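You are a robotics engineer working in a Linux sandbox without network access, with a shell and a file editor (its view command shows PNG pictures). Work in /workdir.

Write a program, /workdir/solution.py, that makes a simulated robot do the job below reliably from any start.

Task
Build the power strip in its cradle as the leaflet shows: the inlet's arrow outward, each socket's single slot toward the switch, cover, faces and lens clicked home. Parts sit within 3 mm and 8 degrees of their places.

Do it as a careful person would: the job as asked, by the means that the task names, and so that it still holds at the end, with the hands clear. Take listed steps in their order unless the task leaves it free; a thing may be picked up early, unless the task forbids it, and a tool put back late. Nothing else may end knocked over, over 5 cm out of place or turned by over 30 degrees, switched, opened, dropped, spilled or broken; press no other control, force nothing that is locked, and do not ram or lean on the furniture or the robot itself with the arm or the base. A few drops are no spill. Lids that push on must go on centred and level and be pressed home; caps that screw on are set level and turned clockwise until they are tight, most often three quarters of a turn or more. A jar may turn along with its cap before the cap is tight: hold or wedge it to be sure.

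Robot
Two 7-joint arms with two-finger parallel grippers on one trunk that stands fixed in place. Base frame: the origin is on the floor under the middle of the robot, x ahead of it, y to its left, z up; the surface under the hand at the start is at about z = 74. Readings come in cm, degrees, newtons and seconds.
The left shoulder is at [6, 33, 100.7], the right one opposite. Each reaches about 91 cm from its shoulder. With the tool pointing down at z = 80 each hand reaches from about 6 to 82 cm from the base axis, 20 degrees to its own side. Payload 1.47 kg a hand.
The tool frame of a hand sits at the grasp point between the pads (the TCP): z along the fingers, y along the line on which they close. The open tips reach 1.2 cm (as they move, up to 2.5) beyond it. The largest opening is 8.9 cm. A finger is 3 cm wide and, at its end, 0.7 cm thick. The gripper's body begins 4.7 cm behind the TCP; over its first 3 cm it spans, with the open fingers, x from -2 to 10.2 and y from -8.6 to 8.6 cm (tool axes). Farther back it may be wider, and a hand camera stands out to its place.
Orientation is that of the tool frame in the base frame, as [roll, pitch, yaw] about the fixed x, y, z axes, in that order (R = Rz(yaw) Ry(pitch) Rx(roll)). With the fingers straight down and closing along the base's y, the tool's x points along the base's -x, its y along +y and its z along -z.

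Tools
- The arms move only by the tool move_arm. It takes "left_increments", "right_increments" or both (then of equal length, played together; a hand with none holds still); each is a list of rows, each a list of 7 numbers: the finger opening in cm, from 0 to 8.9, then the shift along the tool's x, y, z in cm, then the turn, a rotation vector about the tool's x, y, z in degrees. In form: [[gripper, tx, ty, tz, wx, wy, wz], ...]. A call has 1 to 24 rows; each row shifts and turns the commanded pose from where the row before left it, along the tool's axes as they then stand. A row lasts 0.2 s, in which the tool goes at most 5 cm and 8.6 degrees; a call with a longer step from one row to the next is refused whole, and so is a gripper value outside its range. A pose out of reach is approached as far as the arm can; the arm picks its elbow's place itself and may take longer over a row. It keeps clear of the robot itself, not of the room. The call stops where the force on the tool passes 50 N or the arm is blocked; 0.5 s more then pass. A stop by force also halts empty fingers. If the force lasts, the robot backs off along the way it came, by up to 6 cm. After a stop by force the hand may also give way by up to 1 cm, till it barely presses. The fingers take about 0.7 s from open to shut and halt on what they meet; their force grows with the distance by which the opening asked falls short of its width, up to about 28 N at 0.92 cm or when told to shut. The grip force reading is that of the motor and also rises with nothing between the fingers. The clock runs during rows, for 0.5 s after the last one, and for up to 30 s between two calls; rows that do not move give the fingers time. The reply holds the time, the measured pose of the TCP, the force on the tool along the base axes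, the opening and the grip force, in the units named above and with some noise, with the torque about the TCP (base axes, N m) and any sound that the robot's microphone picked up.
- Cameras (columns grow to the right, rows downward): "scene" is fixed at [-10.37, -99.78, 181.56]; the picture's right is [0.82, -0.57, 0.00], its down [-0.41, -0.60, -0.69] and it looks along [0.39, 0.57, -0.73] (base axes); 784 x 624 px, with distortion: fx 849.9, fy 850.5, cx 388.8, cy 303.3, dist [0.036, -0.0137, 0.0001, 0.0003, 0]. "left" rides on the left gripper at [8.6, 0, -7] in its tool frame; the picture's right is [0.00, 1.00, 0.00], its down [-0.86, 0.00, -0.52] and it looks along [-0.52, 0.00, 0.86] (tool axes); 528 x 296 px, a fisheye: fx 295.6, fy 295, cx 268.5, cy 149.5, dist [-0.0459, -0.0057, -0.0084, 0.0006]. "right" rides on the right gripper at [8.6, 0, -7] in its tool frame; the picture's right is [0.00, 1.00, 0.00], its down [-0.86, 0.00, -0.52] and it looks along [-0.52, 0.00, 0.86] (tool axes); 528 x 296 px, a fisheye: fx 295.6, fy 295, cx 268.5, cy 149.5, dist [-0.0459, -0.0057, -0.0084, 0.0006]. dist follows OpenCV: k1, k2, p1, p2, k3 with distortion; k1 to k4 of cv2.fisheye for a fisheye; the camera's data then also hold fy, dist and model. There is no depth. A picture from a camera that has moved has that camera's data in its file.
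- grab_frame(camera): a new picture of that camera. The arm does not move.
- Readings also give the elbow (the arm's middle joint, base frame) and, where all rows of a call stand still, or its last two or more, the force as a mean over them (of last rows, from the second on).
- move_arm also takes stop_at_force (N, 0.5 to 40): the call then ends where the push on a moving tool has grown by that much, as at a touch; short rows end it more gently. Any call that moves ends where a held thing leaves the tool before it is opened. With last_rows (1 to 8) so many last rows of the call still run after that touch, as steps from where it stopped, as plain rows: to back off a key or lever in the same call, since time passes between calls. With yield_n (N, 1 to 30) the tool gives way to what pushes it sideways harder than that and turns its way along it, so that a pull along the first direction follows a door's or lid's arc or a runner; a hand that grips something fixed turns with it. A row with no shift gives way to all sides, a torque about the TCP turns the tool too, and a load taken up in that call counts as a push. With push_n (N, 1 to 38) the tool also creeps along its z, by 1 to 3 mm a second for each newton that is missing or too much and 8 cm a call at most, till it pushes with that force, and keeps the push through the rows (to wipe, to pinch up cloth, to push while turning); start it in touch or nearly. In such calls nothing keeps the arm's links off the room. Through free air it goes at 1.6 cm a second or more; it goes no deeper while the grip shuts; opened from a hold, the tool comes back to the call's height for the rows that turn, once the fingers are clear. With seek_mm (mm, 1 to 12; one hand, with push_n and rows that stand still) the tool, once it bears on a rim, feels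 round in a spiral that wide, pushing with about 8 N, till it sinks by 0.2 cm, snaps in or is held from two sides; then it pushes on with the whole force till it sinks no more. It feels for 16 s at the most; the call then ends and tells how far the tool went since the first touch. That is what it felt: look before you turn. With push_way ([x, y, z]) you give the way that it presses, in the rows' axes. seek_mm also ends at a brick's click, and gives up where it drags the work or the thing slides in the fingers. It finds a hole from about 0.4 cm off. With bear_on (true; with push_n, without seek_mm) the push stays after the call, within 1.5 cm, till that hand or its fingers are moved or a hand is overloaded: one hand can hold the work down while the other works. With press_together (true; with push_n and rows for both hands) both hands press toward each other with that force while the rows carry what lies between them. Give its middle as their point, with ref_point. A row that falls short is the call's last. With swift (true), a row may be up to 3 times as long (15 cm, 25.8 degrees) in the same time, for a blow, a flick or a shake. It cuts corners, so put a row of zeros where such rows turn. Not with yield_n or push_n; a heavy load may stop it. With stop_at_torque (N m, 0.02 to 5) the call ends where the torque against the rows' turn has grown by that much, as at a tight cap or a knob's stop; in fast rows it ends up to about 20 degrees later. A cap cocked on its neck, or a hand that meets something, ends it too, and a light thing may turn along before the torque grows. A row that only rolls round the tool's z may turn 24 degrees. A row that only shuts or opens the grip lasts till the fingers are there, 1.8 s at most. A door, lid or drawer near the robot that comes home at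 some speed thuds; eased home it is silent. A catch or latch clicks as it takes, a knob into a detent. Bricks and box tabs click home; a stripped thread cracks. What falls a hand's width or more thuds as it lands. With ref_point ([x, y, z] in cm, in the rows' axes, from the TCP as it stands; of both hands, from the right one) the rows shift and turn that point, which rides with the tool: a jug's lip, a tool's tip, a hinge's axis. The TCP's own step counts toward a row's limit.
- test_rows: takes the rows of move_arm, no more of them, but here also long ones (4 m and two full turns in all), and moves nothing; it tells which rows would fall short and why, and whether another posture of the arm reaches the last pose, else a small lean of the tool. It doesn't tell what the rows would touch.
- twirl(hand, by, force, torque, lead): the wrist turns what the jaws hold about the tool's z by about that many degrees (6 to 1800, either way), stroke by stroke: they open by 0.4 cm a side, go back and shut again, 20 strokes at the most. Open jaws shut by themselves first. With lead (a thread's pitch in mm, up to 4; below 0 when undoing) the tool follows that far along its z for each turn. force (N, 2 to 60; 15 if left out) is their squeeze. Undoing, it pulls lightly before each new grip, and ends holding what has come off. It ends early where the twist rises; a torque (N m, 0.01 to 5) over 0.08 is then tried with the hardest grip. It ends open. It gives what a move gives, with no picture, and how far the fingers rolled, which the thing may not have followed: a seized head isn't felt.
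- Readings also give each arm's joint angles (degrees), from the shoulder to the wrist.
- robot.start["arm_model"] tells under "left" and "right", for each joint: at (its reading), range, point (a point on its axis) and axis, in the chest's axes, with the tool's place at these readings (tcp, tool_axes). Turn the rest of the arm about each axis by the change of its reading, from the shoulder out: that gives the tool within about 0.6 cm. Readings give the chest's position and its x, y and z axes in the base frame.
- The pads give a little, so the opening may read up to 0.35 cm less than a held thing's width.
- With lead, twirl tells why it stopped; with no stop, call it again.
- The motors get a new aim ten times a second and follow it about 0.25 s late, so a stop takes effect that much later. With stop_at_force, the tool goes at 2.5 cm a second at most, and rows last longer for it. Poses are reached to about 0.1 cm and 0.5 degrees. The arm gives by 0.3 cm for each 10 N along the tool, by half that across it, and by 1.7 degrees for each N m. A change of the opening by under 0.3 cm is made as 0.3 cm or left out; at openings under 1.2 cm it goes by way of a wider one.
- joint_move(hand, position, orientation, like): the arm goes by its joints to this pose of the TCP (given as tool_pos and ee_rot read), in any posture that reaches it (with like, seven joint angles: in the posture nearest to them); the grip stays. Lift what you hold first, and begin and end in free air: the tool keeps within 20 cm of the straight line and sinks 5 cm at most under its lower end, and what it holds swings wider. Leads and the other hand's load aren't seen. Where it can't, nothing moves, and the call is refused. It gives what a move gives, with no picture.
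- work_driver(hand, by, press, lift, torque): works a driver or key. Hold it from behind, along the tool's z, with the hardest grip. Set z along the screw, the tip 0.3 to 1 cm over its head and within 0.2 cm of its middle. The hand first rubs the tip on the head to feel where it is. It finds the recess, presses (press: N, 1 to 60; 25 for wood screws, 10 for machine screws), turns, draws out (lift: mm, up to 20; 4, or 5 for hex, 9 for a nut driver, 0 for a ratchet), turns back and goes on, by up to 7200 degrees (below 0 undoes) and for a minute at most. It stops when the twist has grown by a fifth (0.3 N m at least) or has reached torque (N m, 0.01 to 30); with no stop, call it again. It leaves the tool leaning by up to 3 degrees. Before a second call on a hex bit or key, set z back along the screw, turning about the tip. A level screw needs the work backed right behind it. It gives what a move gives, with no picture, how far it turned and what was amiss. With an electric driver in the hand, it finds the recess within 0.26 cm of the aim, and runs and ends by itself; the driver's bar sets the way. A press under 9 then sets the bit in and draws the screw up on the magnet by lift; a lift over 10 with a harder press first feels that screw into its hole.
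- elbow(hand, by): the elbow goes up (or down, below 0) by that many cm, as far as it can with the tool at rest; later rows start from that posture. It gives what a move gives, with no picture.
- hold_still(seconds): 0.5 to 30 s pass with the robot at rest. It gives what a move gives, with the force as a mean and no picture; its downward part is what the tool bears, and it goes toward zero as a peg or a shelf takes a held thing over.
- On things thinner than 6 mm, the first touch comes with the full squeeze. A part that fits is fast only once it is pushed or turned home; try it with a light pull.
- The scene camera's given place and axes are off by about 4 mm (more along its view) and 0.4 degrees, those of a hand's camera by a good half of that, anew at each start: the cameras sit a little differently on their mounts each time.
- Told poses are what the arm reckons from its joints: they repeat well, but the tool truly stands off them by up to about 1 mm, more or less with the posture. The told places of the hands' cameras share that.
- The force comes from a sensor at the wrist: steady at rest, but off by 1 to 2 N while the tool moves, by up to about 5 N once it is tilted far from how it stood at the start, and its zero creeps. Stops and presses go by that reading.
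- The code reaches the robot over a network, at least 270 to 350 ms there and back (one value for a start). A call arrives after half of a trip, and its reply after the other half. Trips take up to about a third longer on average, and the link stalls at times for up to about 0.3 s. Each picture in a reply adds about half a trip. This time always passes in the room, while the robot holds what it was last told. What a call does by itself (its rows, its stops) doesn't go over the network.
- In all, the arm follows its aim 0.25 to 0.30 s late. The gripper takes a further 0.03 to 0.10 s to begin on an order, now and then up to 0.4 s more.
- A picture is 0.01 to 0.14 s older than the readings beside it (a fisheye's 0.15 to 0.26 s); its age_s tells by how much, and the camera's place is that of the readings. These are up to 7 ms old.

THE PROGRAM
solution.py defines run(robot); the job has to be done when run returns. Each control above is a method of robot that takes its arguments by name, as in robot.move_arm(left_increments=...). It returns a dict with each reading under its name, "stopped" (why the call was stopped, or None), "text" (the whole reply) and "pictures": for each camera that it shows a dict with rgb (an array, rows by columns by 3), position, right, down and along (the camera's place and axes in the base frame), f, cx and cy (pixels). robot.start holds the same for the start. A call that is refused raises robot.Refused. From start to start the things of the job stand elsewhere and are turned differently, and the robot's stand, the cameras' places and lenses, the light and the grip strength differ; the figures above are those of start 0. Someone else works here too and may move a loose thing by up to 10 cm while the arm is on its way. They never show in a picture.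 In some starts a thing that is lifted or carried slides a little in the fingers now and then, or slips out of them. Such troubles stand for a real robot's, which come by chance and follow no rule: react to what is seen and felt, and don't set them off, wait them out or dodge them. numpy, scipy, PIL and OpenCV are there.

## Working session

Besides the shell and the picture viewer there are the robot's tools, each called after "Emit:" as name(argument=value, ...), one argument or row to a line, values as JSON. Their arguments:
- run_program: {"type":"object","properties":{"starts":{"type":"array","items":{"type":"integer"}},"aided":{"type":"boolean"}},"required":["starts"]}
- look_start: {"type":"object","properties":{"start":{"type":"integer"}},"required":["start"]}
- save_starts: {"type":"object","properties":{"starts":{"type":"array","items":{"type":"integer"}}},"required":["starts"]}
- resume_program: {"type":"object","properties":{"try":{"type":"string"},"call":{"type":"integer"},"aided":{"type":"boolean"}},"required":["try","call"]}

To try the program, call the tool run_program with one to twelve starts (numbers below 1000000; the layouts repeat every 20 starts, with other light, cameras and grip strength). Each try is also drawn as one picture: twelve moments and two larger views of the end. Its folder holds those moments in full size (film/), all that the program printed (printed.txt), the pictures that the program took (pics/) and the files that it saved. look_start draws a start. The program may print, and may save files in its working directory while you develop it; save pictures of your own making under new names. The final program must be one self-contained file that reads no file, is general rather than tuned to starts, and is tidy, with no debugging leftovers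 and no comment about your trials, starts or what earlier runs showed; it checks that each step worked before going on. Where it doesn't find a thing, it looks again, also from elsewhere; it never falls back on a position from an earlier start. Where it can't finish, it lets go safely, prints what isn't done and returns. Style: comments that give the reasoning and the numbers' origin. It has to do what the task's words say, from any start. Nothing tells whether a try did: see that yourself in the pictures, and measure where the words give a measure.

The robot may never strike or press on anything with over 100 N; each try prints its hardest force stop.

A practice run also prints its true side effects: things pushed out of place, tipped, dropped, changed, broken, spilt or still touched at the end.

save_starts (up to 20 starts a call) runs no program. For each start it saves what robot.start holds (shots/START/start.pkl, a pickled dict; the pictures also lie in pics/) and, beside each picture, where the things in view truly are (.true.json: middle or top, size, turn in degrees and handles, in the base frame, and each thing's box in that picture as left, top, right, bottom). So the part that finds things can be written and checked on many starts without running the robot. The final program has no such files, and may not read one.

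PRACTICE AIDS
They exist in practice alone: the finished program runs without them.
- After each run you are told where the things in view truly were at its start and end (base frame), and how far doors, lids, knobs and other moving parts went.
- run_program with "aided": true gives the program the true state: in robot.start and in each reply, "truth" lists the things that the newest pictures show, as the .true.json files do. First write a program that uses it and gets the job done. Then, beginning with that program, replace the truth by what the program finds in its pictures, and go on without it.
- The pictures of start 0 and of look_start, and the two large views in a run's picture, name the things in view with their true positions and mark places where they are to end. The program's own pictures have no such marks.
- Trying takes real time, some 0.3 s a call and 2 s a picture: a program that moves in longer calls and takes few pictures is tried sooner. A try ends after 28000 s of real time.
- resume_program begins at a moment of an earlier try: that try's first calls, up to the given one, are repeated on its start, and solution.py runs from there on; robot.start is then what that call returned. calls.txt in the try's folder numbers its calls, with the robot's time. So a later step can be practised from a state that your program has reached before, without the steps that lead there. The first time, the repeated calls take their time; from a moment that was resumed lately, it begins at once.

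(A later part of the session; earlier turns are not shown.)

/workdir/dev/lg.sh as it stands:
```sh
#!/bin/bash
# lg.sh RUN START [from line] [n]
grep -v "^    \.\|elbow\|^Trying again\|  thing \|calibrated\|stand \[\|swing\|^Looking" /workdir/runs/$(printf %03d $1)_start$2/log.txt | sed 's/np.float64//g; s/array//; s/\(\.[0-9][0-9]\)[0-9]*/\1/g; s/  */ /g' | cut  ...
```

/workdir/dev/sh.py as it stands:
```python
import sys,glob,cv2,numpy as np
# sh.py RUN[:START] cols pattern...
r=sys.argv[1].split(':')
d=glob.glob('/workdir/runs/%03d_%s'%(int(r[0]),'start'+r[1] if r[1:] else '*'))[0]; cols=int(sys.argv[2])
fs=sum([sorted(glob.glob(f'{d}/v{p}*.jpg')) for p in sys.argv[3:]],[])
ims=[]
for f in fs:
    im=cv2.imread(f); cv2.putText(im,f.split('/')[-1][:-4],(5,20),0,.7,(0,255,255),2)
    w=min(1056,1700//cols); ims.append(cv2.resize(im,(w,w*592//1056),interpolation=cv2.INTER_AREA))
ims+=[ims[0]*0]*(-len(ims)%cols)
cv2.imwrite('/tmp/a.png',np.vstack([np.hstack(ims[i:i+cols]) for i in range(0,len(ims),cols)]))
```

```bash
cd /workdir && cat src/e_arm.py src/h_plan.py
```

```text
# --------------------------------------------------------------------------------------------------
# The arms
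# --------------------------------------------------------------------------------------------------

OPEN = 8.9


class Trouble(Exception):
    """A step did not work out; the text says how."""


class NoWay(Trouble):
    """A hand cannot get to where it was sent."""


class Slip(Trouble):
    def __init__(self, kind, where):
        super().__init__(f"the {kind.name} slipped out of the fingers")
        self.part, self.where = kind.part, where


class Kinematics:
    """One arm, from robot.start["arm_model"], used with its elbow straight up (third joint at 0)."""

    def __init__(self, start, hand):
        model = start["arm_model"][hand]
        chest = np.eye(4)
        chest[:3, :3] = np.array(start["chest axes"], float).T
        chest[:3, 3] = start["chest position"]
        self.at = np.array(model["at"], float)
        self.limits = np.array(model["range"], float)
        self.points = apply(chest, model["point"])
        self.axes = np.array(model["axis"], float) @ chest[:3, :3].T
        self.axes /= norm(self.axes, axis=1, keepdims=True)
        self.tool = shift(*model["tcp"])
        self.tool[:3, :3] = Rotation.from_matrix(np.array(model["tool_axes"], float).T).as_matrix()
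        self.tool = chest @ self.tool
        self.shoulder = self.points[0]

    def forward(self, q):
        """The tool's pose, and a point and the axis of each joint."""
        steps = Rotation.from_rotvec(self.axes * np.radians(q - self.at)[:, None]).as_matrix()
        T, points, axes = np.eye(4), np.zeros((7, 3)), np.zeros((7, 3))
        for i, step in enumerate(steps):
            points[i], axes[i] = apply(T, self.points[i]), T[:3, :3] @ self.axes[i]
            T[:3, 3] = points[i] - T[:3, :3] @ step @ self.points[i]
            T[:3, :3] = T[:3, :3] @ step
        return T @ self.tool, points, axes

    def azimuth(self, T):
        d = T[:3, 3] - self.shoulder
        return np.degrees(np.arctan2(d[1], d[0]))

    def solve(self, T):
        """Joint angles for the pose, or None (damped least squares from a half-bent arm)."""
        q = np.array([self.azimuth(T) * self.axes[0, 2], 0, 0, 100, 0, 80, 0.0])
        now, _, axes = self.forward(q)
        q[6] = wrap((heading(T) - heading(now)) * np.sign(axes[6, 2]))
        for _ in range(20):
            now, points, axes = self.forward(q)
            error = np.r_[T[:3, 3] - now[:3, 3], 30 * cv2.Rodrigues(T[:3, :3] @ now[:3, :3].T)[0][:, 0]]
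            if norm(error) < 0.05:
                return wrap(q)
            J = np.vstack([np.cross(axes, now[:3, 3] - points).T, 30 * axes.T])
            J[:, 2] = 0
            step = np.degrees(J.T @ np.linalg.solve(J @ J.T + 0.5 * np.eye(6), error))
            q += step * min(1.0, 25 / np.abs(step).max())
        return None

    def reaches(self, T, spare=1.0):
        """Whether all joints stay inside their range, with degrees to spare for a drifted elbow.

        The elbow is straight at 23 degrees, and the wrist would flip round where its bend passes 0. The
        robot halts a wrist that comes within some 9 cm of the line through its shoulders.
        """
        if abs(wrap(heading(T) - self.azimuth(T))) < 14 * spare:
            return False
        q, margins = self.solve(T), spare * np.array([10, 5, 0, 4, 10, 5, 17])
        if q is None or (q < self.limits[:, 0] + margins).any() or (q > self.limits[:, 1] - margins).any():
            return False
        ahead, aside, above = self.forward(q)[1][5] - self.shoulder * (1, 0, 1)
        clear = ahead + np.clip(above - 12, 0, 5) > 11 + 3 * spare or abs(aside) > 52
        return clear and q[3] > 28 + 12 * spare and q[5] > 4 + 6 * spare


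def reading_pose(reply, hand):
    T = shift(*reply[hand + "_tool_pos"])
    T[:3, :3] = Rotation.from_euler("xyz", reply[hand + "_ee_rot"], degrees=True).as_matrix()
    return T


def between(a, b, step=4.8):
    """Poses from a to b on a straight line, in steps that one row can take."""
    move, rotation = b[:3, 3] - a[:3, 3], untwist(inv(a) @ b)[3:]
    n = int(max(norm(move) / step, norm(rotation) / 8.2)) + 1
    return [shift(*(move * i / n)) @ a @ turn(*(rotation * i / n)) for i in range(1, n + 1)]


class Arm:
    def __init__(self, robot, hand):
        self.robot, self.hand = robot, hand
        self.side = 1 if hand == "left" else -1
        self.kinematics = Kinematics(robot.start, hand)
        self.lens = np.zeros(6)
        self.load = None  # (thing, its pose in the tool's frame) while the fingers hold it
        self.held_width = 0.0
        self.snapped = False  # whether a snap has been heard since the last grasp
        self.read(robot.start)
        self.aim, self.opening = self.pose, min(self.width, OPEN)
        self.mount = inv(self.pose) @ told_pose(robot.start["pictures"][hand])

    def read(self, reply):
        self.reply, self.pose = reply, reading_pose(reply, self.hand)
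        self.width = reply[self.hand + "_gripper_width"]
        self.force = np.array(reply[self.hand + "_wrist_force"], float)  #D
        self.snapped |= "snap" in str(reply.get("heard"))
        self.joints = np.array(reply[self.hand + "_joint angles"], float)

    def look(self):
        return View(self.robot.grab_frame(camera=self.hand)["pictures"][self.hand], self)

    def play(self, poses, **options):
        """Send the tool through the poses, one row each. Gives the reason if it was stopped."""
        steps = [untwist(inv(a) @ b) for a, b in zip([self.aim] + poses, poses)]
        for first in range(0, len(steps), 24):
            rows = [[float(v) for v in (self.opening, *step)] for step in steps[first:first + 24]]
            self.read(self.robot.move_arm(**{self.hand + "_increments": rows}, **options))
            self.aim = poses[first + len(rows) - 1]
            dbg_move(self, rows, options)  #D
            off = untwist(inv(self.pose) @ self.aim)
            stopped = self.reply["stopped"] or (norm(off[:3]) > 1.2 or norm(off[3:]) > 3) and "the arm fell short"
            if stopped:
                break
        # Rows count from the commanded pose, which is not told. The arm leaves steps under 0.08 cm and
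        # 0.5 degrees for later, so that much of the difference from the reading is still owed.
        if stopped and "stop_at_force" in options:
            self.aim = shift(z=self.pose[2, 3] - self.aim[2, 3]) @ self.aim
        elif stopped:
            self.aim = self.pose
        elif norm(steps[-1][:3]) > 0.1:
            self.aim = self.pose @ turn(*np.clip(off[3:], -0.4, 0.4))
        if self.load and (self.width < self.held_width - 0.25 or "left the tool" in str(stopped)):
            (thing, held), self.load, self.aim = self.load, None, self.pose
            raise Slip(thing.kind, (self.pose @ held)[:3, 3])
        return stopped

    def go(self, poses, **options):
        """The same where nothing should be in the way."""
        stopped = self.play(poses, **options)
        if stopped:
            raise Trouble(f"the {self.hand} hand was stopped: {stopped}")

    def rise(self, by):
        self.go(between(self.aim, shift(z=by) @ self.aim, 2.5))

    def grip(self, opening):
        self.opening = float(np.clip(opening, 0.0, OPEN))
        self.play([self.aim])

    def sink(self, T, force, beyond=0.0, step=0.5):
        """Line up over T and go down to it, or beyond it, till the push has grown by force.

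        Gives how far above T the tool is then.
        """
        over = shift(z=self.aim[2, 3] - T[2, 3] - 0.15) @ T
        self.play(between(self.aim, over) + between(over, shift(z=-beyond) @ T, step), stop_at_force=force)
        return self.pose[2, 3] - T[2, 3]

    def swing(self, T):
        """To the pose by the joints, which also puts the elbow back on top. For an empty hand, high up."""
        angles = Rotation.from_matrix(T[:3, :3]).as_euler("xyz", degrees=True)
        self.read(self.robot.joint_move(hand=self.hand, position=T[:3, 3].tolist(), orientation=angles.tolist(),
                                        like=self.kinematics.solve(T).tolist()))
        dbg("swing", self.hand, self.joints, self.reply["stopped"])  #D
        self.aim = self.pose

    def lift_elbow(self):
        """The elbow drifts sideways as the hand turns; on top it is clear of the table and the other arm."""
        if abs(self.joints[2]) > 35:
            self.read(self.robot.elbow(hand=self.hand, by=40.0))
            dbg("elbow", self.joints, (self.pose - self.aim)[:3, 3], self.reply["stopped"])  #D

    @property
    def wound_up(self):
        """Where the upper arm passes the vertical, the first and third joints may turn far against each other."""
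        return abs(self.joints[2]) > 80

    def course(self, a, b):
        """Poses from a to b along a straight line, turning the way round that the last joint allows.

        That joint is at its stop where the camera faces the shoulder, so the hand's heading is counted
        from there, 0 to 360, and changes evenly.
        """
        azimuth = self.kinematics.azimuth
        round_a, round_b = ((heading(T) - azimuth(T)) % 360 for T in (a, b))
        path = []
        for t in np.linspace(0, 1, int(norm((b - a)[:3, 3]) / 4.5 + abs(round_b - round_a) / 30) + 2)[1:]:
            T = shift(*(a + (b - a) * t)[:3, 3])
            lean = lean_of(a) + (lean_of(b) - lean_of(a)) * t
            T = b if t == 1 else tool_pose(T[:3, 3], azimuth(T) + round_a + (round_b - round_a) * t, lean)
            path += between(path[-1] if path else a, T)
        return path


# --------------------------------------------------------------------------------------------------
# Choosing a hand and a grasp
# --------------------------------------------------------------------------------------------------

# A way to end a move: with this grasp (the tool's pose in the part's frame) the part can be brought to goal.
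Ending = collections.namedtuple("Ending", "cost arm grasp width goal action")
Plan = collections.namedtuple("Plan", Ending._fields + ("thing", "opening"))
RELEASE = 0.7  # how much the fingers open to let go
STEEP = 63.0  # the most that the hand can lean with its tips on the table and its body clear of it
MIDDLE = np.array([45.0, 0.0])  # between the shoulders, where both hands reach well


def grasp_pose(kind, grip, flip, lean):
    """The tool's pose in the part's frame, with the part in the middle of the piece of pad that reaches it."""
    angle, width, height, along = grip
    side, tilt = (1 if lean >= 0 else -1), np.radians(max(abs(lean), 0.01))
    half = min(kind.shape.high[2] - height, 2.5) / 2
    middle = (min(half / np.tan(tilt), 3 / np.cos(tilt) - half * np.tan(tilt)) - half * np.tan(tilt)) / 2
    return (shift(along) @ turn(z=angle + flip) @ shift(side * middle, 0, height) @ turn(y=180 + lean)
            @ shift(1.5 * side, 0, -tip_reach(width)))


def lowest(shape, pose):
    return apply(pose, np.vstack(shape.solids))[:, 2].min()


class Planner(Hands):
    def __init__(self, robot):
        super().__init__(robot)
        self.tried = []  # the plans begun in the present step

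    def shunned(self, alike):
        """The cost of trying yet again what has been tried twice."""
        return 2.0 * max(0, sum(map(alike, self.tried)) - 1)

    def shunned_grasp(self, arm, grasp):
        return self.shunned(lambda old: old.arm is arm and np.allclose(old.grasp, grasp))

    def hand_room(self, arm, T, opening, thing=None):
        """The room round the hand at T and on its way down to there; below zero if it cannot be there."""
        shape, reaches = hand_shape(round(opening, 1)), arm.kinematics.reaches
        if lowest(shape, T) < self.bench.level - 0.1 or not (reaches(T) and reaches(shift(z=CLEAR) @ T)):
            return -1.0
        return self.bench.room(shape, T, [thing])

    def free_spots(self, near, kind):
        """Places on bare table, 4 cm apart, the nearest first."""
        spots = Bench.SPOTS[::8, ::8][self.bench.spaces()[::8, ::8] > 3.5 + kind.long]
        return np.insert(spots[np.argsort(norm(spots - near[:2], axis=1))], 2, self.bench.level, axis=1)

    def insertions(self, kind, target):
        """The endings that put the part in its place."""
        found, leans = [], (0, 8, -8, 16, -16)
        for lean, arm, (n, grip), flip in itertools.product(leans, self.arms, enumerate(kind.grips), (0, 180)):
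            grasp = grasp_pose(kind, grip, flip, lean)
            goals = [target @ turn(z=360 * i / kind.turns) for i in range(kind.turns)]
            goals = [g for g in goals if self.hand_room(arm, g @ grasp, grip[1] + RELEASE) > 0.03]
            if goals:
                # The more the camera faces away from the shoulder, the freer the wrist.
                goal = max(goals, key=lambda g: abs(wrap(heading(g @ grasp) - arm.kinematics.azimuth(g))))
                cost = 0.2 * abs(lean) + 0.3 * n * (kind is not LENS) + 0.5 * (arm is not self.working)
                found.append(Ending(cost + self.shunned_grasp(arm, grasp), arm, grasp, grip[1], goal, "insert"))
        return found

    def tippings(self, kind):
        """The endings that turn a toppled part by a quarter toward its feet.

        It is taken with the hand leaning back, and set down with the hand leaning steeply forward. The
        pad's lower corner is put 0.25 cm short of the side that comes down, so that it stays off the
        table. A pad leaning back far would miss a small part, which therefore falls the last 14 degrees.
        """
        found = []
        for arm, (angle, width, height, _) in itertools.product(self.arms, kind.grips):
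            length = kind.size[angle // 90 % 2]
            lean = -25 if length > 2.5 else -13
            corner = shift(length / 2 - 0.25, 0, min(height, 0.4) + 3 * np.sin(np.radians(-lean)))
            grasp = turn(z=angle) @ corner @ turn(y=180 + lean) @ shift(1.5, 0, -tip_reach(width))
            for spot, around in itertools.product(self.free_spots(MIDDLE, kind)[:80], (90, 270, 120, 240)):
                goal = tool_pose((0, 0, 0), arm.kinematics.azimuth(shift(*spot)) + around, STEEP) @ inv(grasp)
                goal = shift(*spot - (*apply(goal, kind.middle)[:2], lowest(kind.shape, goal))) @ goal
                if self.hand_room(arm, goal @ grasp, width + RELEASE) > 1.0 and self.bench.clear_for(kind, goal):
                    found.append(Ending(0.0, arm, grasp, width, goal, "tip"))
                    break
        return found

    def taker(self, giver, kind, insertions):
        """How the other hand can take the part out of the giver's fingers from above, or None.

        An upright rail goes straight to its place; anything else is set down, to be looked at anew.
        """
        rolled = Thing(kind.part, giver.goal @ kind.lie).as_tilted()
        arm, kind = next(arm for arm in self.arms if arm is not giver.arm), rolled.kind
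        endings = sorted((e for e in insertions if e.arm is arm), key=lambda e: e.cost) if kind is RAIL else [
            Ending(0.0, arm, grasp_pose(kind, grip, flip, 0), grip[1], None, "set down")
            for grip in kind.grips + kind.spare_grips for flip in (0, 180)]
        for ending, i in itertools.product(endings, range(kind.turns)):
            thing, opening = Thing(kind, rolled.pose @ turn(z=180 * i)), ending.width + 1.8
            T = thing.pose @ ending.grasp
            if (self.hand_room(arm, T, opening) > 1.0
                    and gap(hand_shape(opening), T, hand_shape(giver.width), giver.goal @ giver.grasp) > 1.0):
                return Plan(*ending, thing, opening)
        return None

    def handovers(self, kind, insertions):
        """The endings for a long toppled part: no hand can both get it off the table and stand it up.

        One hand takes it 7.5 cm from its middle and rolls over by a quarter turn, with the wrist out to
        its own side, high enough for the hand's 8.6 cm of half width to clear the strip.
        """
        found, (_, width, height, _) = [], kind.grips[0]
        for arm in self.arms:
            grasp = grasp_pose(kind, (0, width, height, 7.5 * arm.side), 90 + 90 * arm.side, 0)
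            for spot in self.free_spots(MIDDLE, kind)[:40]:
                level = tool_pose(spot + (7.5, 0, 16), 180)
                rolled = [level @ turn(x=-arm.side * a) for a in (0, 40, 80, 90)]
                ending = Ending(0.0, arm, grasp, width, rolled[-1] @ inv(grasp), "hand over")
                if (all(self.hand_room(arm, T, OPEN) > 1.5 for T in rolled[:-1])
                        and self.bench.room(kind.shape, ending.goal) > 1.5 and self.taker(ending, kind, insertions)):
                    found.append(ending)
                    break
        return found

    def pick_plan(self, thing, ending):
        """The ending with the way to take the thing up for it, or None."""
        T, perched = thing.pose @ ending.grasp, thing.kind.stray or thing.pose[2, 3] > self.bench.level + 0.6
        for spare, cost in ((1.8, 0.0), (0.9, 1.0)):
            opening = min(ending.width + spare + 3 * abs(T[2, 1]), OPEN)  # a rolled hand comes down askew
            room = self.hand_room(ending.arm, T, opening, thing)
            if room > 0.1 and perched:  # as the fingers shut they reach deeper, and must catch nothing else
                room = min(room, self.hand_room(ending.arm, T, ending.width, thing))
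            if room > 0.1:
                return Plan(ending.cost + cost + 4 * max(0.0, 0.6 - room), *ending[1:], thing, opening)
        return None

    def direct_plan(self, thing, endings, limit=np.inf):
        """The cheapest way to carry the thing straight to one of the endings, or None."""
        best = None
        for ending in sorted(endings, key=lambda e: e.cost):
            plan = ending.cost < limit and self.pick_plan(thing, ending)
            if plan and plan.cost < limit:
                best, limit = plan, plan.cost
        return best

    def any_picks(self, thing):
        """The six easiest ways to take the thing up at all.

        In a tight place a small one may be taken askew (it then turns between the pads), by one edge of
        the pads, or by its top.
        """
        kind, picks, small = thing.kind, [], thing.kind.small
        # How far the tips go below its top, and what that costs. The top may be a mere corner, or the shell's catches.
        depths = {2.0: 0, 1.3: 0.6, 0.8: 2.5, 0.5: 4} if kind.stray else {2.0: 0, 1.2 if kind is SHELL else 0.75: 1}
        ways = [(0.1 * abs(lean) + 0.15 * abs(skew) + 2 * abs(aside) + depths[depth], lean, skew, aside, depth)
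                for lean in (0, 10, -10, 20, -20, 30, -30, 40, 50) for skew in (0, 20, -20, 40, -40)[:1 + 4 * small]
                for aside in (0, 1, -1)[:1 + 2 * (small and abs(lean) < 20)] for depth in depths]
        for cost, lean, skew, aside, depth in sorted(ways):
            for arm, grip, flip in itertools.product(self.arms, kind.grips + kind.spare_grips, (0, 180)):
                angle, width, height, along = grip
                height = min(max(0.25, kind.size[2] - depth), height if depth == 2.0 else np.inf)
                grasp = grasp_pose(kind, (angle + skew, width, height, along), flip, lean)
                grasp = shift(*apply(turn(z=angle + skew), (aside, 0, 0))) @ grasp
                width = width * np.cos(np.radians(skew)) + kind.size[angle // 90 % 2] * abs(np.sin(np.radians(skew)))
                edgewise = kind.stray and angle and np.abs(kind.lie[0, :3]).max() < 0.9  # the pads would meet edges
                total = cost + 3 * edgewise + self.shunned_grasp(arm, grasp)
                picks += filter(None, [self.pick_plan(thing, Ending(total, arm, grasp, width, None, "set down"))])
            if sum(p.cost < cost + 3.5 for p in picks) > 3:
                break
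        return sorted(picks, key=lambda p: p.cost)[:6]

    def relay_plan(self, thing, endings=None):
        """A way to set the thing down on a free place (from which it can go on to the endings), or None."""
        kind, picks = thing.kind, self.any_picks(thing)
        for spot in self.free_spots(MIDDLE, kind)[:(120 if endings is None else 40) * bool(picks and endings != [])]:
            for pick, angle in itertools.product(picks, (0, 45, -45, 90, -90, 180)):
                swept = pick.arm.kinematics.azimuth(shift(*spot)) - pick.arm.kinematics.azimuth(thing.pose)
                goal = shift(*spot) @ turn(z=heading(thing.pose) + angle + swept * kind.small)
                if (self.bench.clear_for(kind, goal, thing)
                        and self.hand_room(pick.arm, goal @ pick.grasp, pick.width + RELEASE, thing) > 0.8):
                    was, thing.pose = thing.pose, goal
                    onward = endings is None or self.direct_plan(thing, endings, min(e.cost for e in endings) + 1.3)
                    thing.pose = was
                    if onward:
                        return pick._replace(goal=goal)
        return None

    def neighbours(self, thing):
        """The loose parts that leave a finger no room beside the thing, the nearest first."""
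        gaps = {t: gap(t.kind.shape, t.pose, thing.kind.shape, thing.pose) for t in self.bench.things
                if t.loose and t.kind.grips and t is not thing}
        return sorted((t for t in gaps if gaps[t] < 2.0), key=gaps.get)

    def plan(self, part, insertions):
        """The next move toward getting one part of this kind into its place. Toppled ones come first."""
        things = self.bench.loose(part)
        kind = next((t.kind for t in things if t.kind is not part), part)
        things = [t for t in things if t.kind is kind]
        if kind.stray:
            endings = None
        elif kind is part:
            endings = insertions
        else:
            endings = self.handovers(kind, insertions) if part.long else self.tippings(kind)
        direct = filter(None, (self.direct_plan(t, endings or []) for t in things))
        relays = filter(None, itertools.chain((self.relay_plan(t, endings) for t in things),
                                              (self.relay_plan(n) for t in things for n in self.neighbours(t))))
        plan = min(direct, key=lambda p: p.cost + self.shunned(lambda old: norm(old.thing.middle - p.thing.middle) < 2),
                   default=None) or next(relays, None)
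        if plan is None:  # perhaps it was seen wrongly: it will be looked for anew
            self.bench.things = [t for t in self.bench.things if t not in things]
            self.last_seen[part] = things[0].middle
            raise Trouble(f"no hand can get at the {kind.name}")
        self.tried.append(plan)
        return plan
```

```bash
cd /workdir && grep -n "STATE" runs/036_start13/log.txt | head -8; dev/lg.sh 36 13 1 400 | grep -n "STATE" | head; cat dev/hook.py | head -120
```

```text
75:[64] STATE step 0 time 155.6
155:[144] STATE step 1 time 460.2
350:[319] STATE step 2 time 894.5
455:[419] STATE step 3 time 1156.6
480:[436] STATE step 4 time 1194.1
504:[452] STATE step 5 time 1228.8
525:[466] STATE step 6 time 1257.2
556:[486] STATE step 7 time 1303.8
2:[64] STATE step 0 time 155.6
26:[144] STATE step 1 time 460.2
91:[319] STATE step 2 time 894.5
121:[419] STATE step 3 time 1156.6
133:[436] STATE step 4 time 1194.1
145:[452] STATE step 5 time 1228.8
156:[466] STATE step 6 time 1257.2
172:[486] STATE step 7 time 1303.8
190:[533] STATE step 8 time 1413.0
202:[549] STATE step 9 time 1446.6


import pickle, time, traceback
np.set_printoptions(precision=2, suppress=True, linewidth=220)
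DEV = dict(n=0, t0=time.time(), calls=0, robot=None, log=[])
_print = print
def print(*a, flush=True):
    with open('log.txt', 'a') as f: _print(*a, file=f)
def dbg(*a):
    print('[%d]' % DEV['calls'], *[round(float(x), 2) if isinstance(x, (float, np.floating)) else x for x in a], flush=True)
def dbg_move(arm, rows, options):
    off = np.r_[(arm.pose - arm.aim)[:3, 3], untwist(arm.pose @ inv(arm.aim))[3:]]
    extra = {k: v for k, v in arm.reply.items() if not k.startswith(('left', 'right', 'chest', 'stopped in')) and k not in ('truth', 'text', 'time_s', 'stopped', 'pictures')}
    print('    .%d' % DEV['calls'], arm.hand[0], len(rows), options or '', arm.pose[:3, 3], 'off', off, 'F', arm.force, 'w', arm.width, 'J', arm.joints[[2, 3, 6]].round(), (arm.reply['stopped'] or '').replace('the force on the tool changed by as much as was asked; the commanded pose now lies on the row\'s line, as far along as the tool got','F'), extra or '', flush=True)
def _draw(view, sets, tag, labels=()):
    k = 2
    im = cv2.resize((255 * (view.rgb / 255.) ** .7).astype(np.uint8), None, fx=k, fy=k, interpolation=cv2.INTER_CUBIC)
    for n, uv in enumerate(sets):
        for u in uv: cv2.circle(im, tuple(int(round(a * 16)) for a in (u + .5) * k - .5), 7, (255, 0, 255) if n == 0 or labels else (0, 255, 0), -1, cv2.LINE_AA, 4)
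        if labels and len(uv): cv2.putText(im, labels[n], tuple(int(a) for a in uv.min(0) * k), 0, .45, (255, 255, 0), 1)
    cv2.imwrite('v%03d_%s.jpg' % (DEV['calls'], tag), im[..., ::-1], [cv2.IMWRITE_JPEG_QUALITY, 88])
def kind_id(k): return k.name if k.part is k else k.part.name if k.stray else '%s %d' % (k.name, k.part.toppled.index(k))
ALL_KINDS = {kind_id(k): k for p in list(globals().values()) if isinstance(p, Kind) for k in [p] + p.toppled}
def _keep(tag, view, things, **more):
    d = {k: v for k, v in view.data.items() if k != 'rgb'}
    d['png'] = cv2.imencode('.png', view.rgb)[1]
    rec = dict(tag=tag, call=DEV['calls'], pic=d, hand=view.arm.hand, lens=view.arm.lens.copy(), mount=view.arm.mount, width=view.arm.width,
               things=[(kind_id(t.kind), t.pose @ (t.kind.lie if t.kind.stray else np.eye(4)), t.loose, t.seen_from) for t in things], truth=DEV.get('truth'), expect=DEV.get('expect'), **more)
    with open('log.pkl', 'ab') as f: pickle.dump(rec, f)
def dbg_view(tag, view, things, **more):
    _draw(view, [seen_edges(view, t.kind.shape, inv(view.pose) @ t.pose)[2] for t in things], tag, [t.kind.name.split()[-1][:5] + kind_id(t.kind)[-1] * (t.kind.part is not t.kind) for t in things])
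    _keep(tag, view, things, **more)
def dbg_terms(tag, view, terms, x):
    _draw(view, [seen_edges(v, s, p(x))[2] for v, s, p in terms], tag)
    job = DEV['job']
    _keep(tag, view, job.bench.things, load=view.arm.load and (kind_id(view.arm.load[0].kind), view.arm.load[1]))
def dbg_find(*a): pass
def dbg_tries(tries, views):
    if len(views) > 1: dbg('IDENTIFY', len(views), ['%s %.0f: %.0f' % (kind_id(t.kind), heading(t.pose), s) for s, t in sorted(tries, key=lambda p: -p[0])[:3]])
def dbg_things(things):
    for t in things: dbg('  thing', t.kind.name, t.middle, heading(t.pose), t.seen_from, t.loose)
class _Robot:
    def __init__(s, r): s._r = r; s.start = r.start; s.Refused = r.Refused
    def __getattr__(s, n):
        f = getattr(s._r, n)
        def g(**k):
            DEV['calls'] += 1
            r = f(**k)
            if 'truth' in r and n == 'grab_frame': DEV['truth'] = r['truth']
            return r
        return g
import io, base64
class _P(pickle.Pickler):
    def persistent_id(s, o):
        if isinstance(o, _Robot): return 'robot'
        if isinstance(o, Kind): return 'kind:' + kind_id(o)
        if o is DEV['robot'].Refused: return 'refused'
        if isinstance(o, type) and o.__module__ == Job.__module__: return 'cls:' + o.__name__
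class _U(pickle.Unpickler):
    def persistent_load(s, i):
        if i == 'robot': return DEV['robot']
        if i[:4] == 'cls:': return globals()[i[4:]]
        if i == 'refused': return DEV['robot'].Refused
        return ALL_KINDS[i[5:]]
def dbg_state(job):
    with open('state%04d.pkl' % DEV['calls'], 'wb') as f: _P(f).dump(job.__dict__)
    dbg('STATE step', job.done, 'time', max(a.reply['time_s'] for a in job.arms))
RESUME = None
_run = run
_init = Job.__init__
def _init2(self, robot):
    DEV['job'] = self; DEV['robot'] = robot
    if RESUME:
        import zlib
        self.__dict__.update(_U(io.BytesIO(zlib.decompress(base64.b64decode(RESUME[1])))).load()); DEV['calls'] = RESUME[0]
    else: _init(self, robot)
Job.__init__ = _init2
def run(robot):
    try: _run(_Robot(robot))
    except Exception: print(traceback.format_exc())
    _print('real', round(time.time() - DEV['t0']), 'cpu', round(time.process_time()), 'steps', DEV['job'].done, [l.strip()[:70] for l in open('log.txt') if 'TROUBLE' in l or 'Not done' in l or 'Error' in l][:0])

# ---- test of righting: lay parts over on purpose before their step
DEV_TOPPLE = ()
_fit = Job.fit_part
def _lay(job, thing, angle):
    k = copy.copy(thing.kind); k.grips = [(angle, k.size[1 - angle // 90 % 2], max(.25, k.size[2] - 2), 0)]
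    E = job.tippings(k)
    for _ in range(4):
        p = job.direct_plan(thing, E) or job.relay_plan(thing, E)
        thing = job.look_closely(p); p = job.pick_plan(thing, Ending(*p[:6]))
        job.pick(p); job.set_down(p.arm, p.goal)
        if p.action == 'tip': return p.goal
        thing = Thing(thing.kind, p.goal); job.bench.things.append(thing)
def _verdict(job, part):
    if DEV.get('expect') is not None:
        E = DEV['expect']; t = min(job.bench.loose(part), key=lambda t: norm(t.middle - E[:3, 3])); P = t.pose @ t.kind.lie
        err = min(norm(untwist(inv(P) @ E @ turn(z=360 * i / part.turns))[3:]) for i in range(part.turns))
        dbg('VERDICT', part.name, kind_id(t.kind), 'RIGHT' if err < 35 else 'WRONG', round(err), [(u['centre'], u['yaw'], u['tilt']) for u in DEV.get('truth') or [] if norm(np.array(u['centre']) - t.middle) < 1.5])
_set = Job.set_down
def _set2(job, arm, goal):
    DEV['expect'] = goal @ arm.load[0].kind.lie; _set(job, arm, goal)
Job.set_down = _set2
def _drop_rail(job, n):
    p = job.plan(RAIL, job.insertions(RAIL, job.strip @ STEPS[1][1])); thing = job.look_closely(p); p = job.pick_plan(thing, Ending(*p[:6])); job.pick(p); arm = p.arm
    for spot in job.free_spots(np.array([42., -20.]), RAIL):
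        goal = shift(*spot) @ turn(z=heading(thing.pose) + n % 5 * 20)
        if job.bench.clear_for(RAIL, goal) and job.hand_room(arm, goal @ p.grasp, 5) > 1: break
    job.travel(arm, goal @ p.grasp); arm.go(between(arm.aim, shift(z=3) @ goal @ p.grasp @ turn(x=15 * (n % 2 * 2 - 1)))); arm.load = None; arm.grip(5); arm.go(between(arm.aim, shift(z=7) @ goal @ p.grasp)); job.last_seen[RAIL] = goal[:3, 3]
def _stock(job, part):
    job.resolve_doubts()
    while len(job.bench.all_of(part)) < part.count: job.search(part, job.last_seen[part])
    _verdict(job, part)
def _fit2(job, part, place):
    n = DEV.setdefault('seed', int(abs(job.strip[0, 3]) * 100)) + job.done
    if job.done in DEV_TOPPLE and (part.toppled) and DEV.get('toppled') != job.done:
        DEV['toppled'] = job.done
        try:
            if part is RAIL: _drop_rail(job, n)
            else:
```

```bash
cd /workdir && sed -n 130,286p src/b_vision.py
```

```text
        self.fingers = finger_shape(round(arm.width, 1))
        self.screens = [(self.fingers, self.tool)]  # what may stand in front of the thing looked at

    @property
    def pose(self):
        return self.told @ twist(self.arm.lens)

    def pixels(self, q):
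        """Points in the camera's frame to pixels, by OpenCV's fisheye model."""
        c, k = self.data, self.data["dist"]
        r = np.hypot(q[..., 0], q[..., 1]) + 1e-9
        a = np.minimum(np.arctan2(r, q[..., 2]), 1.35)  # the polynomial turns back beyond that
        b = a * a
        s = a * (1 + b * (k[0] + b * (k[1] + b * (k[2] + b * k[3])))) / r
        return np.stack([q[..., 0] * s * c["f"] + c["cx"], q[..., 1] * s * c["fy"] + c["cy"]], -1)

    def project(self, points):
        return self.pixels(apply(inv(self.pose), points))

    def within(self, uv, margin=4):
        rows, columns = self.rgb.shape[:2]
        return ((uv > margin) & (uv < (columns - 1 - margin, rows - 1 - margin))).all(-1)

    def behind(self, things):
        """The same view, knowing that these things hide what lies behind them."""
        view = copy.copy(self)
        view.screens = self.screens + [(t.kind.shape, t.pose) for t in things]
        return view

    def screened(self, points):
        """Which points (base frame) are behind the screens."""
        behind = np.zeros(len(points), bool)
        eye = self.pose[:3, 3]
        for shape, pose in self.screens:
            back = inv(pose)
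            local, local_eye = apply(back, points), apply(back, eye)
            near = np.flatnonzero(hidden(shape.bounds, local_eye, local) & ~behind)
            behind[near] = hidden(shape.planes, local_eye, local[near])
        return behind

    def slopes(self, uv, normal, reach):
        """How steeply the colour changes along each normal, at every half pixel within reach."""
        steps = np.arange(-2 * int(np.ceil(reach)) - 1, 2 * int(np.ceil(reach)) + 2) / 2
        along = normal[:, ::-1] * (1, -1)
        line = uv[:, None] + steps[None, :, None] * normal[:, None]
        profile = sum(sample(self.image, line + s * along[:, None]) for s in (-1.0, 0.0, 1.0)) / 3
        return steps[1:-1], norm(profile[:, 2:] - profile[:, :-2], axis=-1)

    def edge_offsets(self, uv, normal, reach):
        """How far along each normal the likeliest edge lies (pixels), and its contrast."""
        steps, slope = self.slopes(uv, normal, reach + 1)
        before, peak, after = slope[:, :-2], slope[:, 1:-1], slope[:, 2:]
        merit = np.sqrt(peak) * np.exp(-(steps[1:-1] / reach) ** 2) * ((peak >= before) & (peak > after))
        best = (np.arange(len(uv)), merit.argmax(1))
        bend = np.minimum(before[best] - 2 * peak[best] + after[best], -1e-6)
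        offset = steps[1:-1][best[1]] + np.clip(0.25 * (before[best] - after[best]) / bend, -0.5, 0.5)
        return offset, peak[best] * (merit[best] > 0)

    def likely_offsets(self, uv, normal, moves):
        """Up to four unlike ways to move the points together onto edges, the best first.

        moves holds their pixels per standard deviation of each unknown. Thin walls have edges side by
        side, where the nearest is often the wrong one, so many moves are drawn and the best are improved.
        """
        ways, sizes, _ = np.linalg.svd(moves, full_matrices=False)
        moves = (ways * sizes)[:, sizes > 0.2 * np.sqrt(len(uv))]
        some = slice(None, None, len(uv) // 250 + 1)
        steps, slope = self.slopes(uv[some], normal[some], min(45.0, 3 + 2.5 * norm(moves, axis=1).max()))
        peaks = clearness(slope) * (slope >= ndimage.maximum_filter1d(slope, 3))
        random = np.random.default_rng(0)
        tries = np.zeros((1, moves.shape[1]))
        for count, scatter, blur in ((3000, 1.0, 2.0), (40, 0.25, 1.3), (40, 0.08, 1.0)):
            field = np.max([np.roll(peaks, i, 1) * np.exp(-(i / 2 / blur) ** 2) for i in range(-6, 7)], axis=0)
            near = tries + scatter * random.standard_normal((count, *tries.shape))
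            near[0] = tries
            index = np.clip(np.rint(2 * (near @ moves[some].T - steps[0])).astype(int), 0, len(steps) - 1)
            merit = field[np.arange(len(field)), index].mean(-1) - UNLIKELY * (near ** 2).sum(-1)
            if len(tries) == 1:
                tries = near[np.argsort(-merit[:, 0])[:30], 0]
            else:
                tries = near[merit.argmax(0), np.arange(30)][np.argsort(-merit.max(0))]
        found = []
        for offsets in tries @ moves.T:
            if all(np.abs(offsets - other).max() > 2.5 for other in found):
                found.append(offsets)
        return found[:4]


def seen_edges(view, shape, in_camera):
    """The shape's edge points that the view shows: numbers, places, pixels and normals in the picture."""
    index, local = shape.visible(inv(in_camera)[:3, 3])
    points = apply(in_camera, local)
    uv = view.pixels(points)
    along = view.pixels(points + 0.01 * shape.tangents[index] @ in_camera[:3, :3].T) - uv
    length = norm(along, axis=1)
    keep = view.within(uv) & (length * norm(points, axis=1) > 0.003 * view.data["f"])  # not seen end on
    keep[keep] = ~view.screened(apply(view.pose, points[keep]))
    return index[keep], local[keep], uv[keep], along[keep, ::-1] * (1, -1) / length[keep, None]


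def support(view, uv, normal):
    """For each point: 1 where a clear edge runs through it, down to 0."""
    if len(uv) == 0:
        return np.zeros(0)
    offset, contrast = view.edge_offsets(uv, normal, 2)
    return clearness(contrast) * np.exp(-offset ** 2)


def linearised(terms, x):
    """For each picture: its view, the edge points' pixels and normals, and how they move with x."""
    for _, group in itertools.groupby(terms, lambda term: id(term[0].image)):
        rows = []
        for view, shape, place in group:
            T = place(x)
            _, local, uv, normal = seen_edges(view, shape, T)
            if len(uv):
                moved = np.array([apply(place(x + dx), local) for dx in np.eye(len(x)) * 1e-3])
                rows.append((uv, normal, ((view.pixels(moved) - uv) * normal).sum(-1).T * 1e3))
        if rows:
            yield (view, *map(np.vstack, zip(*rows)))


def stepped(x, spread, J, miss, weight, scales):
    """One step of least squares that heeds the less a point, the farther it stays beyond the scale."""
    step = np.zeros(len(x))
    for scale in scales:
        w = weight / (1 + ((miss - J @ step) / scale) ** 2) ** 2
        step = np.linalg.solve(J.T @ (J * w[:, None]) + np.diag(spread ** -2.0), J.T @ (w * miss) - x / spread ** 2)
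    return x + step


def refined(terms, spread, x):
    """From x to the nearest edges. Gives the new x and the mean support."""
    for reach in (2.5, 1.5, 1.5):
        seen = [(J, *view.edge_offsets(uv, normal, reach)) for view, uv, normal, J in linearised(terms, x)]
        if not seen:
            return x, 0.0
        J, miss, contrast = map(np.concatenate, zip(*seen))
        weight, last = clearness(contrast), x
        x = stepped(x, spread, J, miss, weight, [0.35 * reach] * 4)
    return x, (weight * np.exp(-(miss - J @ (x - last)) ** 2)).mean()


def fit_edges(terms, spread, search=True):
    """Find the numbers x that lay the shapes' edges on the pictures' edges; gives x and the mean support.

    Each term is (view, shape, function from x to the shape's pose in the camera's frame); spread is how
    far each number is expected from zero.
    """
    spread = np.asarray(spread, float)
    starts = [np.zeros(len(spread))]
    seen = list(linearised(terms, starts[0])) if search else []
    for misses in zip(*(view.likely_offsets(uv, normal, J * spread) for view, uv, normal, J in seen)):
        starts.append(stepped(starts[0], spread, np.vstack([s[3] for s in seen]), np.concatenate(misses),
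                              1.0, (100, 8, 4, 2)))
    fits = [refined(terms, spread, x) for x in starts]
    return max(fits, key=lambda fit: fit[1] - UNLIKELY * ((fit[0] / spread) ** 2).sum())
```

```bash
cd /workdir && dev/lg.sh 36 13 60 32; grep -n "^    \.3[01][0-9]" runs/036_start13/log.txt | cut -c1-200 | head -20; ls runs/036_start13 | grep "^v3[01]" | tr '\n' ' '
```

```text
[250] pressed rail [ 0.02 -0.04 0.29] [-0.19 -0.07 -0.05] [-0.1 0. 0.4]
[252] load [-0.01 -0.01 0. 0.02 -0. 0.06 0. ] 0.73 [-0.01 -0.01 0.01 0.02 -0.22 0.06 0. ] 0.73 across 0.0
[252] strip [ 0.02 -0.04 -0.15] 0.78
[253] touch rail [-0.01 -0.07 0.3 ] [-0.09 -0.05 -0.14] [ 0. 0.3 -0.1]
[254] pressed rail [ 0. -0.02 0.3 ] [-0.09 -0.05 -0.14] [0.2 0.3 0.2]
[256] load [ 0. -0. 0. 0.03 -0.01 0.04 0. ] 0.7 [ 0. -0.01 0.04 0.02 -0.2 0.05 0. ] 0.7 across 0.02
[256] strip [-0.01 -0.05 -0.14] 0.73
[257] touch rail [ 0.06 -0. 0.9 ] [ 0.2 -0.13 -0.09] [-0.3 0.4 -0.2]
[258] pressed rail [ 0.22 -0.25 0.73] [-0.1 -0.53 0.01] [ 0. 0.2 -0.2]
[260] load [ 0. -0.01 -0. 0. -0. 0.06 -0. ] 0.7 [-0.07 -0.01 -0.03 0.01 0. 0.06 0. ] 0.72 across -0.07
[260] strip [-0. -0.03 -0.18] 0.8
[261] touch rail [-0.02 -0.07 0.23] [-0.8 -0.32 -0.11] [0.1 0.7 1. ]
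[262] pressed rail [ 0.01 -0.1 0.19] [-0.6 -0.32 -0.11] [ 0.4 -0.4 0.7]
[262] seated rail left [-0.17 -0.11 -0.19 -0.32 -0.6 0.11] [ 0. -0.1] 0.2
[266] strip [-0.06 -0.02 -0.14] 0.76
[266] after [-1.97 -0.02 0.65 -0. -0.07 -0.08] 2.08 0.79
[269] press_top 0.27 False
[270] TROUBLE the rail is not home 
[295] stray (([ 44.94, -19.64, 76.26]), (3.00), (705.06), [(0.68)])
[295] PLAN rail insert left [ 44.94 -19.64 76.26] yaw 90.07 lean -0.0 0.4 2.2 [ 44.92 -18.39 75.08]
[299] close rail [ 44.56 -21.84 76.35] 89.8 0.8
[302] bottom [-0.03 -0.27 0.01] -0.08 0.62
[304] held 0.4 [ 0.06 0.17 0.03 -0.5 -0.12 0.08]
[309] load [ 0.01 -0.01 -0. 0.01 0. 0.05 -0. ] 0.35 [ 0.11 0.07 -0.02 0.02 0.13 0.14 -0. ] 0.63 across 0.07
[309] strip [-0.06 0.01 -0.14] 0.76
[310] touch rail [ 0.1 -0.05 0.32] [-0.59 -0.28 -0.3 ] [0.6 0.3 0.3]
[311] pressed rail [ 0.1 -0.07 0.04] [-0.19 -0.28 -0.31] [ 0.7 -0.5 0.6]
[311] seated rail left [-0.12 0.1 -0.04 -0.28 -0.19 0.31] [ 0. -0.1] -0.0
[315] strip [-0.04 -0.04 -0.22] 0.77
[315] after [-0.19 -0.01 0.4 -0.02 -0.98 -0.33] 0.62 0.73
[318] press_top 0.22 False
[319] STATE step 2 time 894.5
323:    .300 l 2  [ 44.53 -23.93  83.62] off [-0.02  0.01 -0.01 -0.02 -0.2  -0.2 ] F [ 0.3  0.1 -0.9] w 2.2 J [ 16.  64. -29.]  {'stops so far': '1, the hardest at 50 N'}
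324:    .301 l 10 {'stop_at_force': 6.0} [ 44.57 -23.91  79.  ] off [ 0.02  0.03 -0.02 -0.02 -0.2  -0.2 ] F [ 0.5 -0.1 -0.3] w 2.2 J [ 15.  66. -29.]  {'stops so far': '1, the hardest at 50 N'}
326:    .303 l 2  [ 44.5  -24.16  79.01] off [-0.02  0.05 -0.03 -0.12 -0.2  -0.11] F [ 0.6  0.2 -0.7] w 2.2 J [ 15.  65. -29.]  {'stops so far': '1, the hardest at 50 N'}
327:    .304 l 1  [ 44.69 -24.15  79.06] off [ 0.19  0.01  0.05 -0.12 -0.5   0.1 ] F [3.1 0.8 0. ] w 0.4 J [ 15.  65. -28.]  {'stops so far': '1, the hardest at 50 N'}
329:    .305 l 24  [ 44.53 -24.22  79.9 ] off [ 0.03 -0.06  0.09 -0.22 -0.4  -0.21] F [ 2.5 -0.5 -1.2] w 0.4 J [ 15.  65. -29.]  {'stops so far': '1, the hardest at 50 N'}
330:    .306 l 3  [ 44.39 -24.16  84.8 ] off [-0.14  0.06 -0.15 -0.12 -0.2  -0.11] F [ 0.8  0.1 -0.9] w 0.4 J [ 16.  63. -29.]  {'stops so far': '1, the hardest at 50 N'}
331:    .307 l 24  [ 45.06 -16.27  84.62] off [ 0.14 -0.02  0.12 -0.12 -0.2  -0.21] F [ 0.4 -0.3 -1.2] w 0.4 J [-19.  84. 134.]  {'stops so far': '1, the hardest at 50 N'}
332:    .308 l 9 {'stop_at_force': 6.0} [ 44.85 -16.27  80.48] off [-0.07 -0.02 -0.07 -0.12 -0.2  -0.21] F [ 0.5  0.1 -1.1] w 0.4 J [-18.  86. 133.]  {'stops so far': '1, the hardest at 50 N'}
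335:    .310 l 10 {'stop_at_force': 6.0} [ 44.78 -16.39  78.84] off [ 0.1  -0.05  1.12 -0.59 -0.28 -0.3 ] F [0.6 0.3 0.3] w 0.4 J [-18.  87. 132.] stopped in row 10 (left hand): F {'stops so far': '1,
337:    .311 l 13 {'stop_at_force': 16.5} [ 44.88 -16.46  78.56] off [ 0.1  -0.07  1.69 -0.19 -0.28 -0.31] F [ 0.7 -0.5  0.6] w 0.4 J [-18.  86. 133.] stopped in row 10 (left hand): F {'stops so far':
340:    .312 l 1  [ 44.87 -16.45  78.55] off [ 0.09 -0.06 -0.01 -0.09 -0.28 -0.31] F [ 0.3 -0.1 -0.3] w 1.08 J [-18.  86. 133.]  {'stops so far': '1, the hardest at 50 N'}
341:    .313 l 2  [ 44.8  -16.34  82.59] off [ 0.02  0.05  0.03 -0.19 -0.28 -0.21] F [ 0.6  0.  -0.4] w 1.08 J [-18.  86. 134.]  {'stops so far': '1, the hardest at 50 N'}
342:    .314 l 1  [ 44.81 -16.35  82.57] off [ 0.01 -0.01 -0.02 -0.09 -0.28 -0.31] F [ 0.5  0.  -0.5] w 8.88 J [-18.  85. 133.]  {'stops so far': '1, the hardest at 50 N'}
345:    .316 l 1  [ 44.8  -16.35  82.57] off [ 0.   -0.01 -0.02 -0.09 -0.28 -0.31] F [ 0.4 -0.1 -0.4] w 0.0 J [-18.  85. 133.]  {'stops so far': '1, the hardest at 50 N'}
346:    .317 l 14 {'stop_at_force': 6.0} [ 44.87 -16.42  79.49] off [ 0.07 -0.08  0.75 -0.19 -0.28 -0.31] F [ 0.4 -0.2  0.5] w 0.0 J [-18.  86. 133.] stopped in row 14 (left hand): F {'stops so far': 
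347:    .318 l 20 {'stop_at_force': 33.0} [ 45.3  -16.89  79.46] off [ 0.5  -0.55  3.03 -1.99 -0.78 -0.29] F [0.3 0.8 2.5] w 0.0 J [-17.  86. 132.] stopped in row 18 (left hand): F {'stops so far': '1
349:    .319 l 2  [ 45.18 -16.73  82.29] off [ 0.38 -0.39 -0.17 -1.89 -0.78 -0.39] F [ 0.6  0.  -0.7] w 0.0 J [-18.  86. 133.]  {'stops so far': '1, the hardest at 50 N'}
v302_bottom.jpg v309_load.jpg v309_strip.jpg v315_after.jpg v315_strip.jpg 
```

```bash
cd /workdir && dev/lg.sh 36 13 26 36 | cut -c1-130; python3 dev/sh.py 36:13 2 266_after 299_close 309_load 315_after
```

```text
[144] STATE step 1 time 460.2
[144] PLAN rail insert right [ 49.64 -52.81 75.28] yaw 172.47 lean -0.0 0.4 2.2 [ 44.92 -18.39 75.08]
[147] close rail [ 49.62 -52.85 75.28] 172.39 0.87
[149] bottom [-0.01 -0.04 0. ] 0.04 0.83
[150] held 0.4 [ 0.05 0.05 0.02 -0.2 -0. -0.14]
[152] DROPPED rail 1 [ 44.93 -18.4 81.05]
[152] TROUBLE the rail slipped out of the fingers over its seat
[155] strip [-0.01 0.02 -0.08] 0.67
[155] after [ 2.27 0.07 0.28 -0. 0.24 0.06] 2.3 0.31
[155] TROUBLE the rail is not home 
[180] stray (([ 44.9 , -21.28, 76.01]), (84.66), (778.35), [(0.77)])
[180] PLAN toppled rail set down right [ 44.9 -21.28 76.01] yaw 73.44 lean -10.0 1.7 3.5 [36. -8. 74.03]
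[184] close toppled rail [ 44.92 -21.23 76.01] -106.43 0.74
[186] bottom [-0.02 -0.01 0. ] -0.07 0.7
[188] held 1.72 [-0.04 0.12 -0.26 -0.3 0.08 -0. ]
[190] TROUBLE the toppled rail slipped out of the fingers 
[215] stray (([ 43.81, -21.94, 76.02]), (82.10), (845.84), [(0.76)])
[215] PLAN toppled rail hand over right [ 43.81 -21.94 76.02] yaw 47.12 lean -0.0 1.7 3.51 [36. -1.36 90.03]
[219] close toppled rail [ 43.8 -21.96 76.02] 46.95 0.72
[222] bottom [ 0. -0.03 0. ] 0.04 0.58
[224] held 1.72 [-0.07 0.03 -0.38 -0.05 0.1 0.19]
[231] bottom [0.74 0.07 0. ] -1.83 0.57
[233] held 0.44 [-0. 0.03 0.04 -0.2 -0.1 0.03]
[240] load [-0.01 -0. -0. 0.01 0. 0.07 0. ] 0.68 [-0.11 -0. 0. 0.01 -0.36 0.06 0. ] 0.7 across -0.08
[240] strip [-0.04 0.06 -0.15] 0.75
[241] touch rail [ 0.04 -0.04 0.3 ] [-0.5 -0.19 0.17] [0.1 0.1 0.3]
[242] pressed rail [ 0.01 -0.05 0.3 ] [-0.3 -0.19 0.06] [-0.1 0.8 0.2]
[244] load [ 0.01 -0.01 0. 0.02 -0. 0.06 -0. ] 0.64 [ 0.03 -0.01 -0. 0.02 -0.43 0.07 -0. ] 0.64 across 0.02
[244] strip [ 0.02 0.03 -0.1 ] 0.78
[245] touch rail [-0. -0.03 0.29] [-0.1 -0.07 -0.04] [0. 0.3 0.3]
[246] pressed rail [ 0. -0.03 0.29] [-0.1 -0.07 -0.04] [ 0.3 -0.1 0. ]
[248] load [-0.01 -0. -0. -0.01 0.01 0.08 -0. ] 0.67 [-0. 0. -0.06 0. 0.23 0.08 -0. ] 0.66 across -0.04
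[248] strip [ 0.02 -0.03 -0.17] 0.74
[249] touch rail [-0.01 -0.09 0.29] [-0.09 -0.07 -0.05] [ 0.2 0. -0.1]
[250] pressed rail [ 0.02 -0.04 0.29] [-0.19 -0.07 -0.05] [-0.1 0. 0.4]
[252] load [-0.01 -0.01 0. 0.02 -0. 0.06 0. ] 0.73 [-0.01 -0.01 0.01 0.02 -0.22 0.06 0. ] 0.73 across 0.0
```

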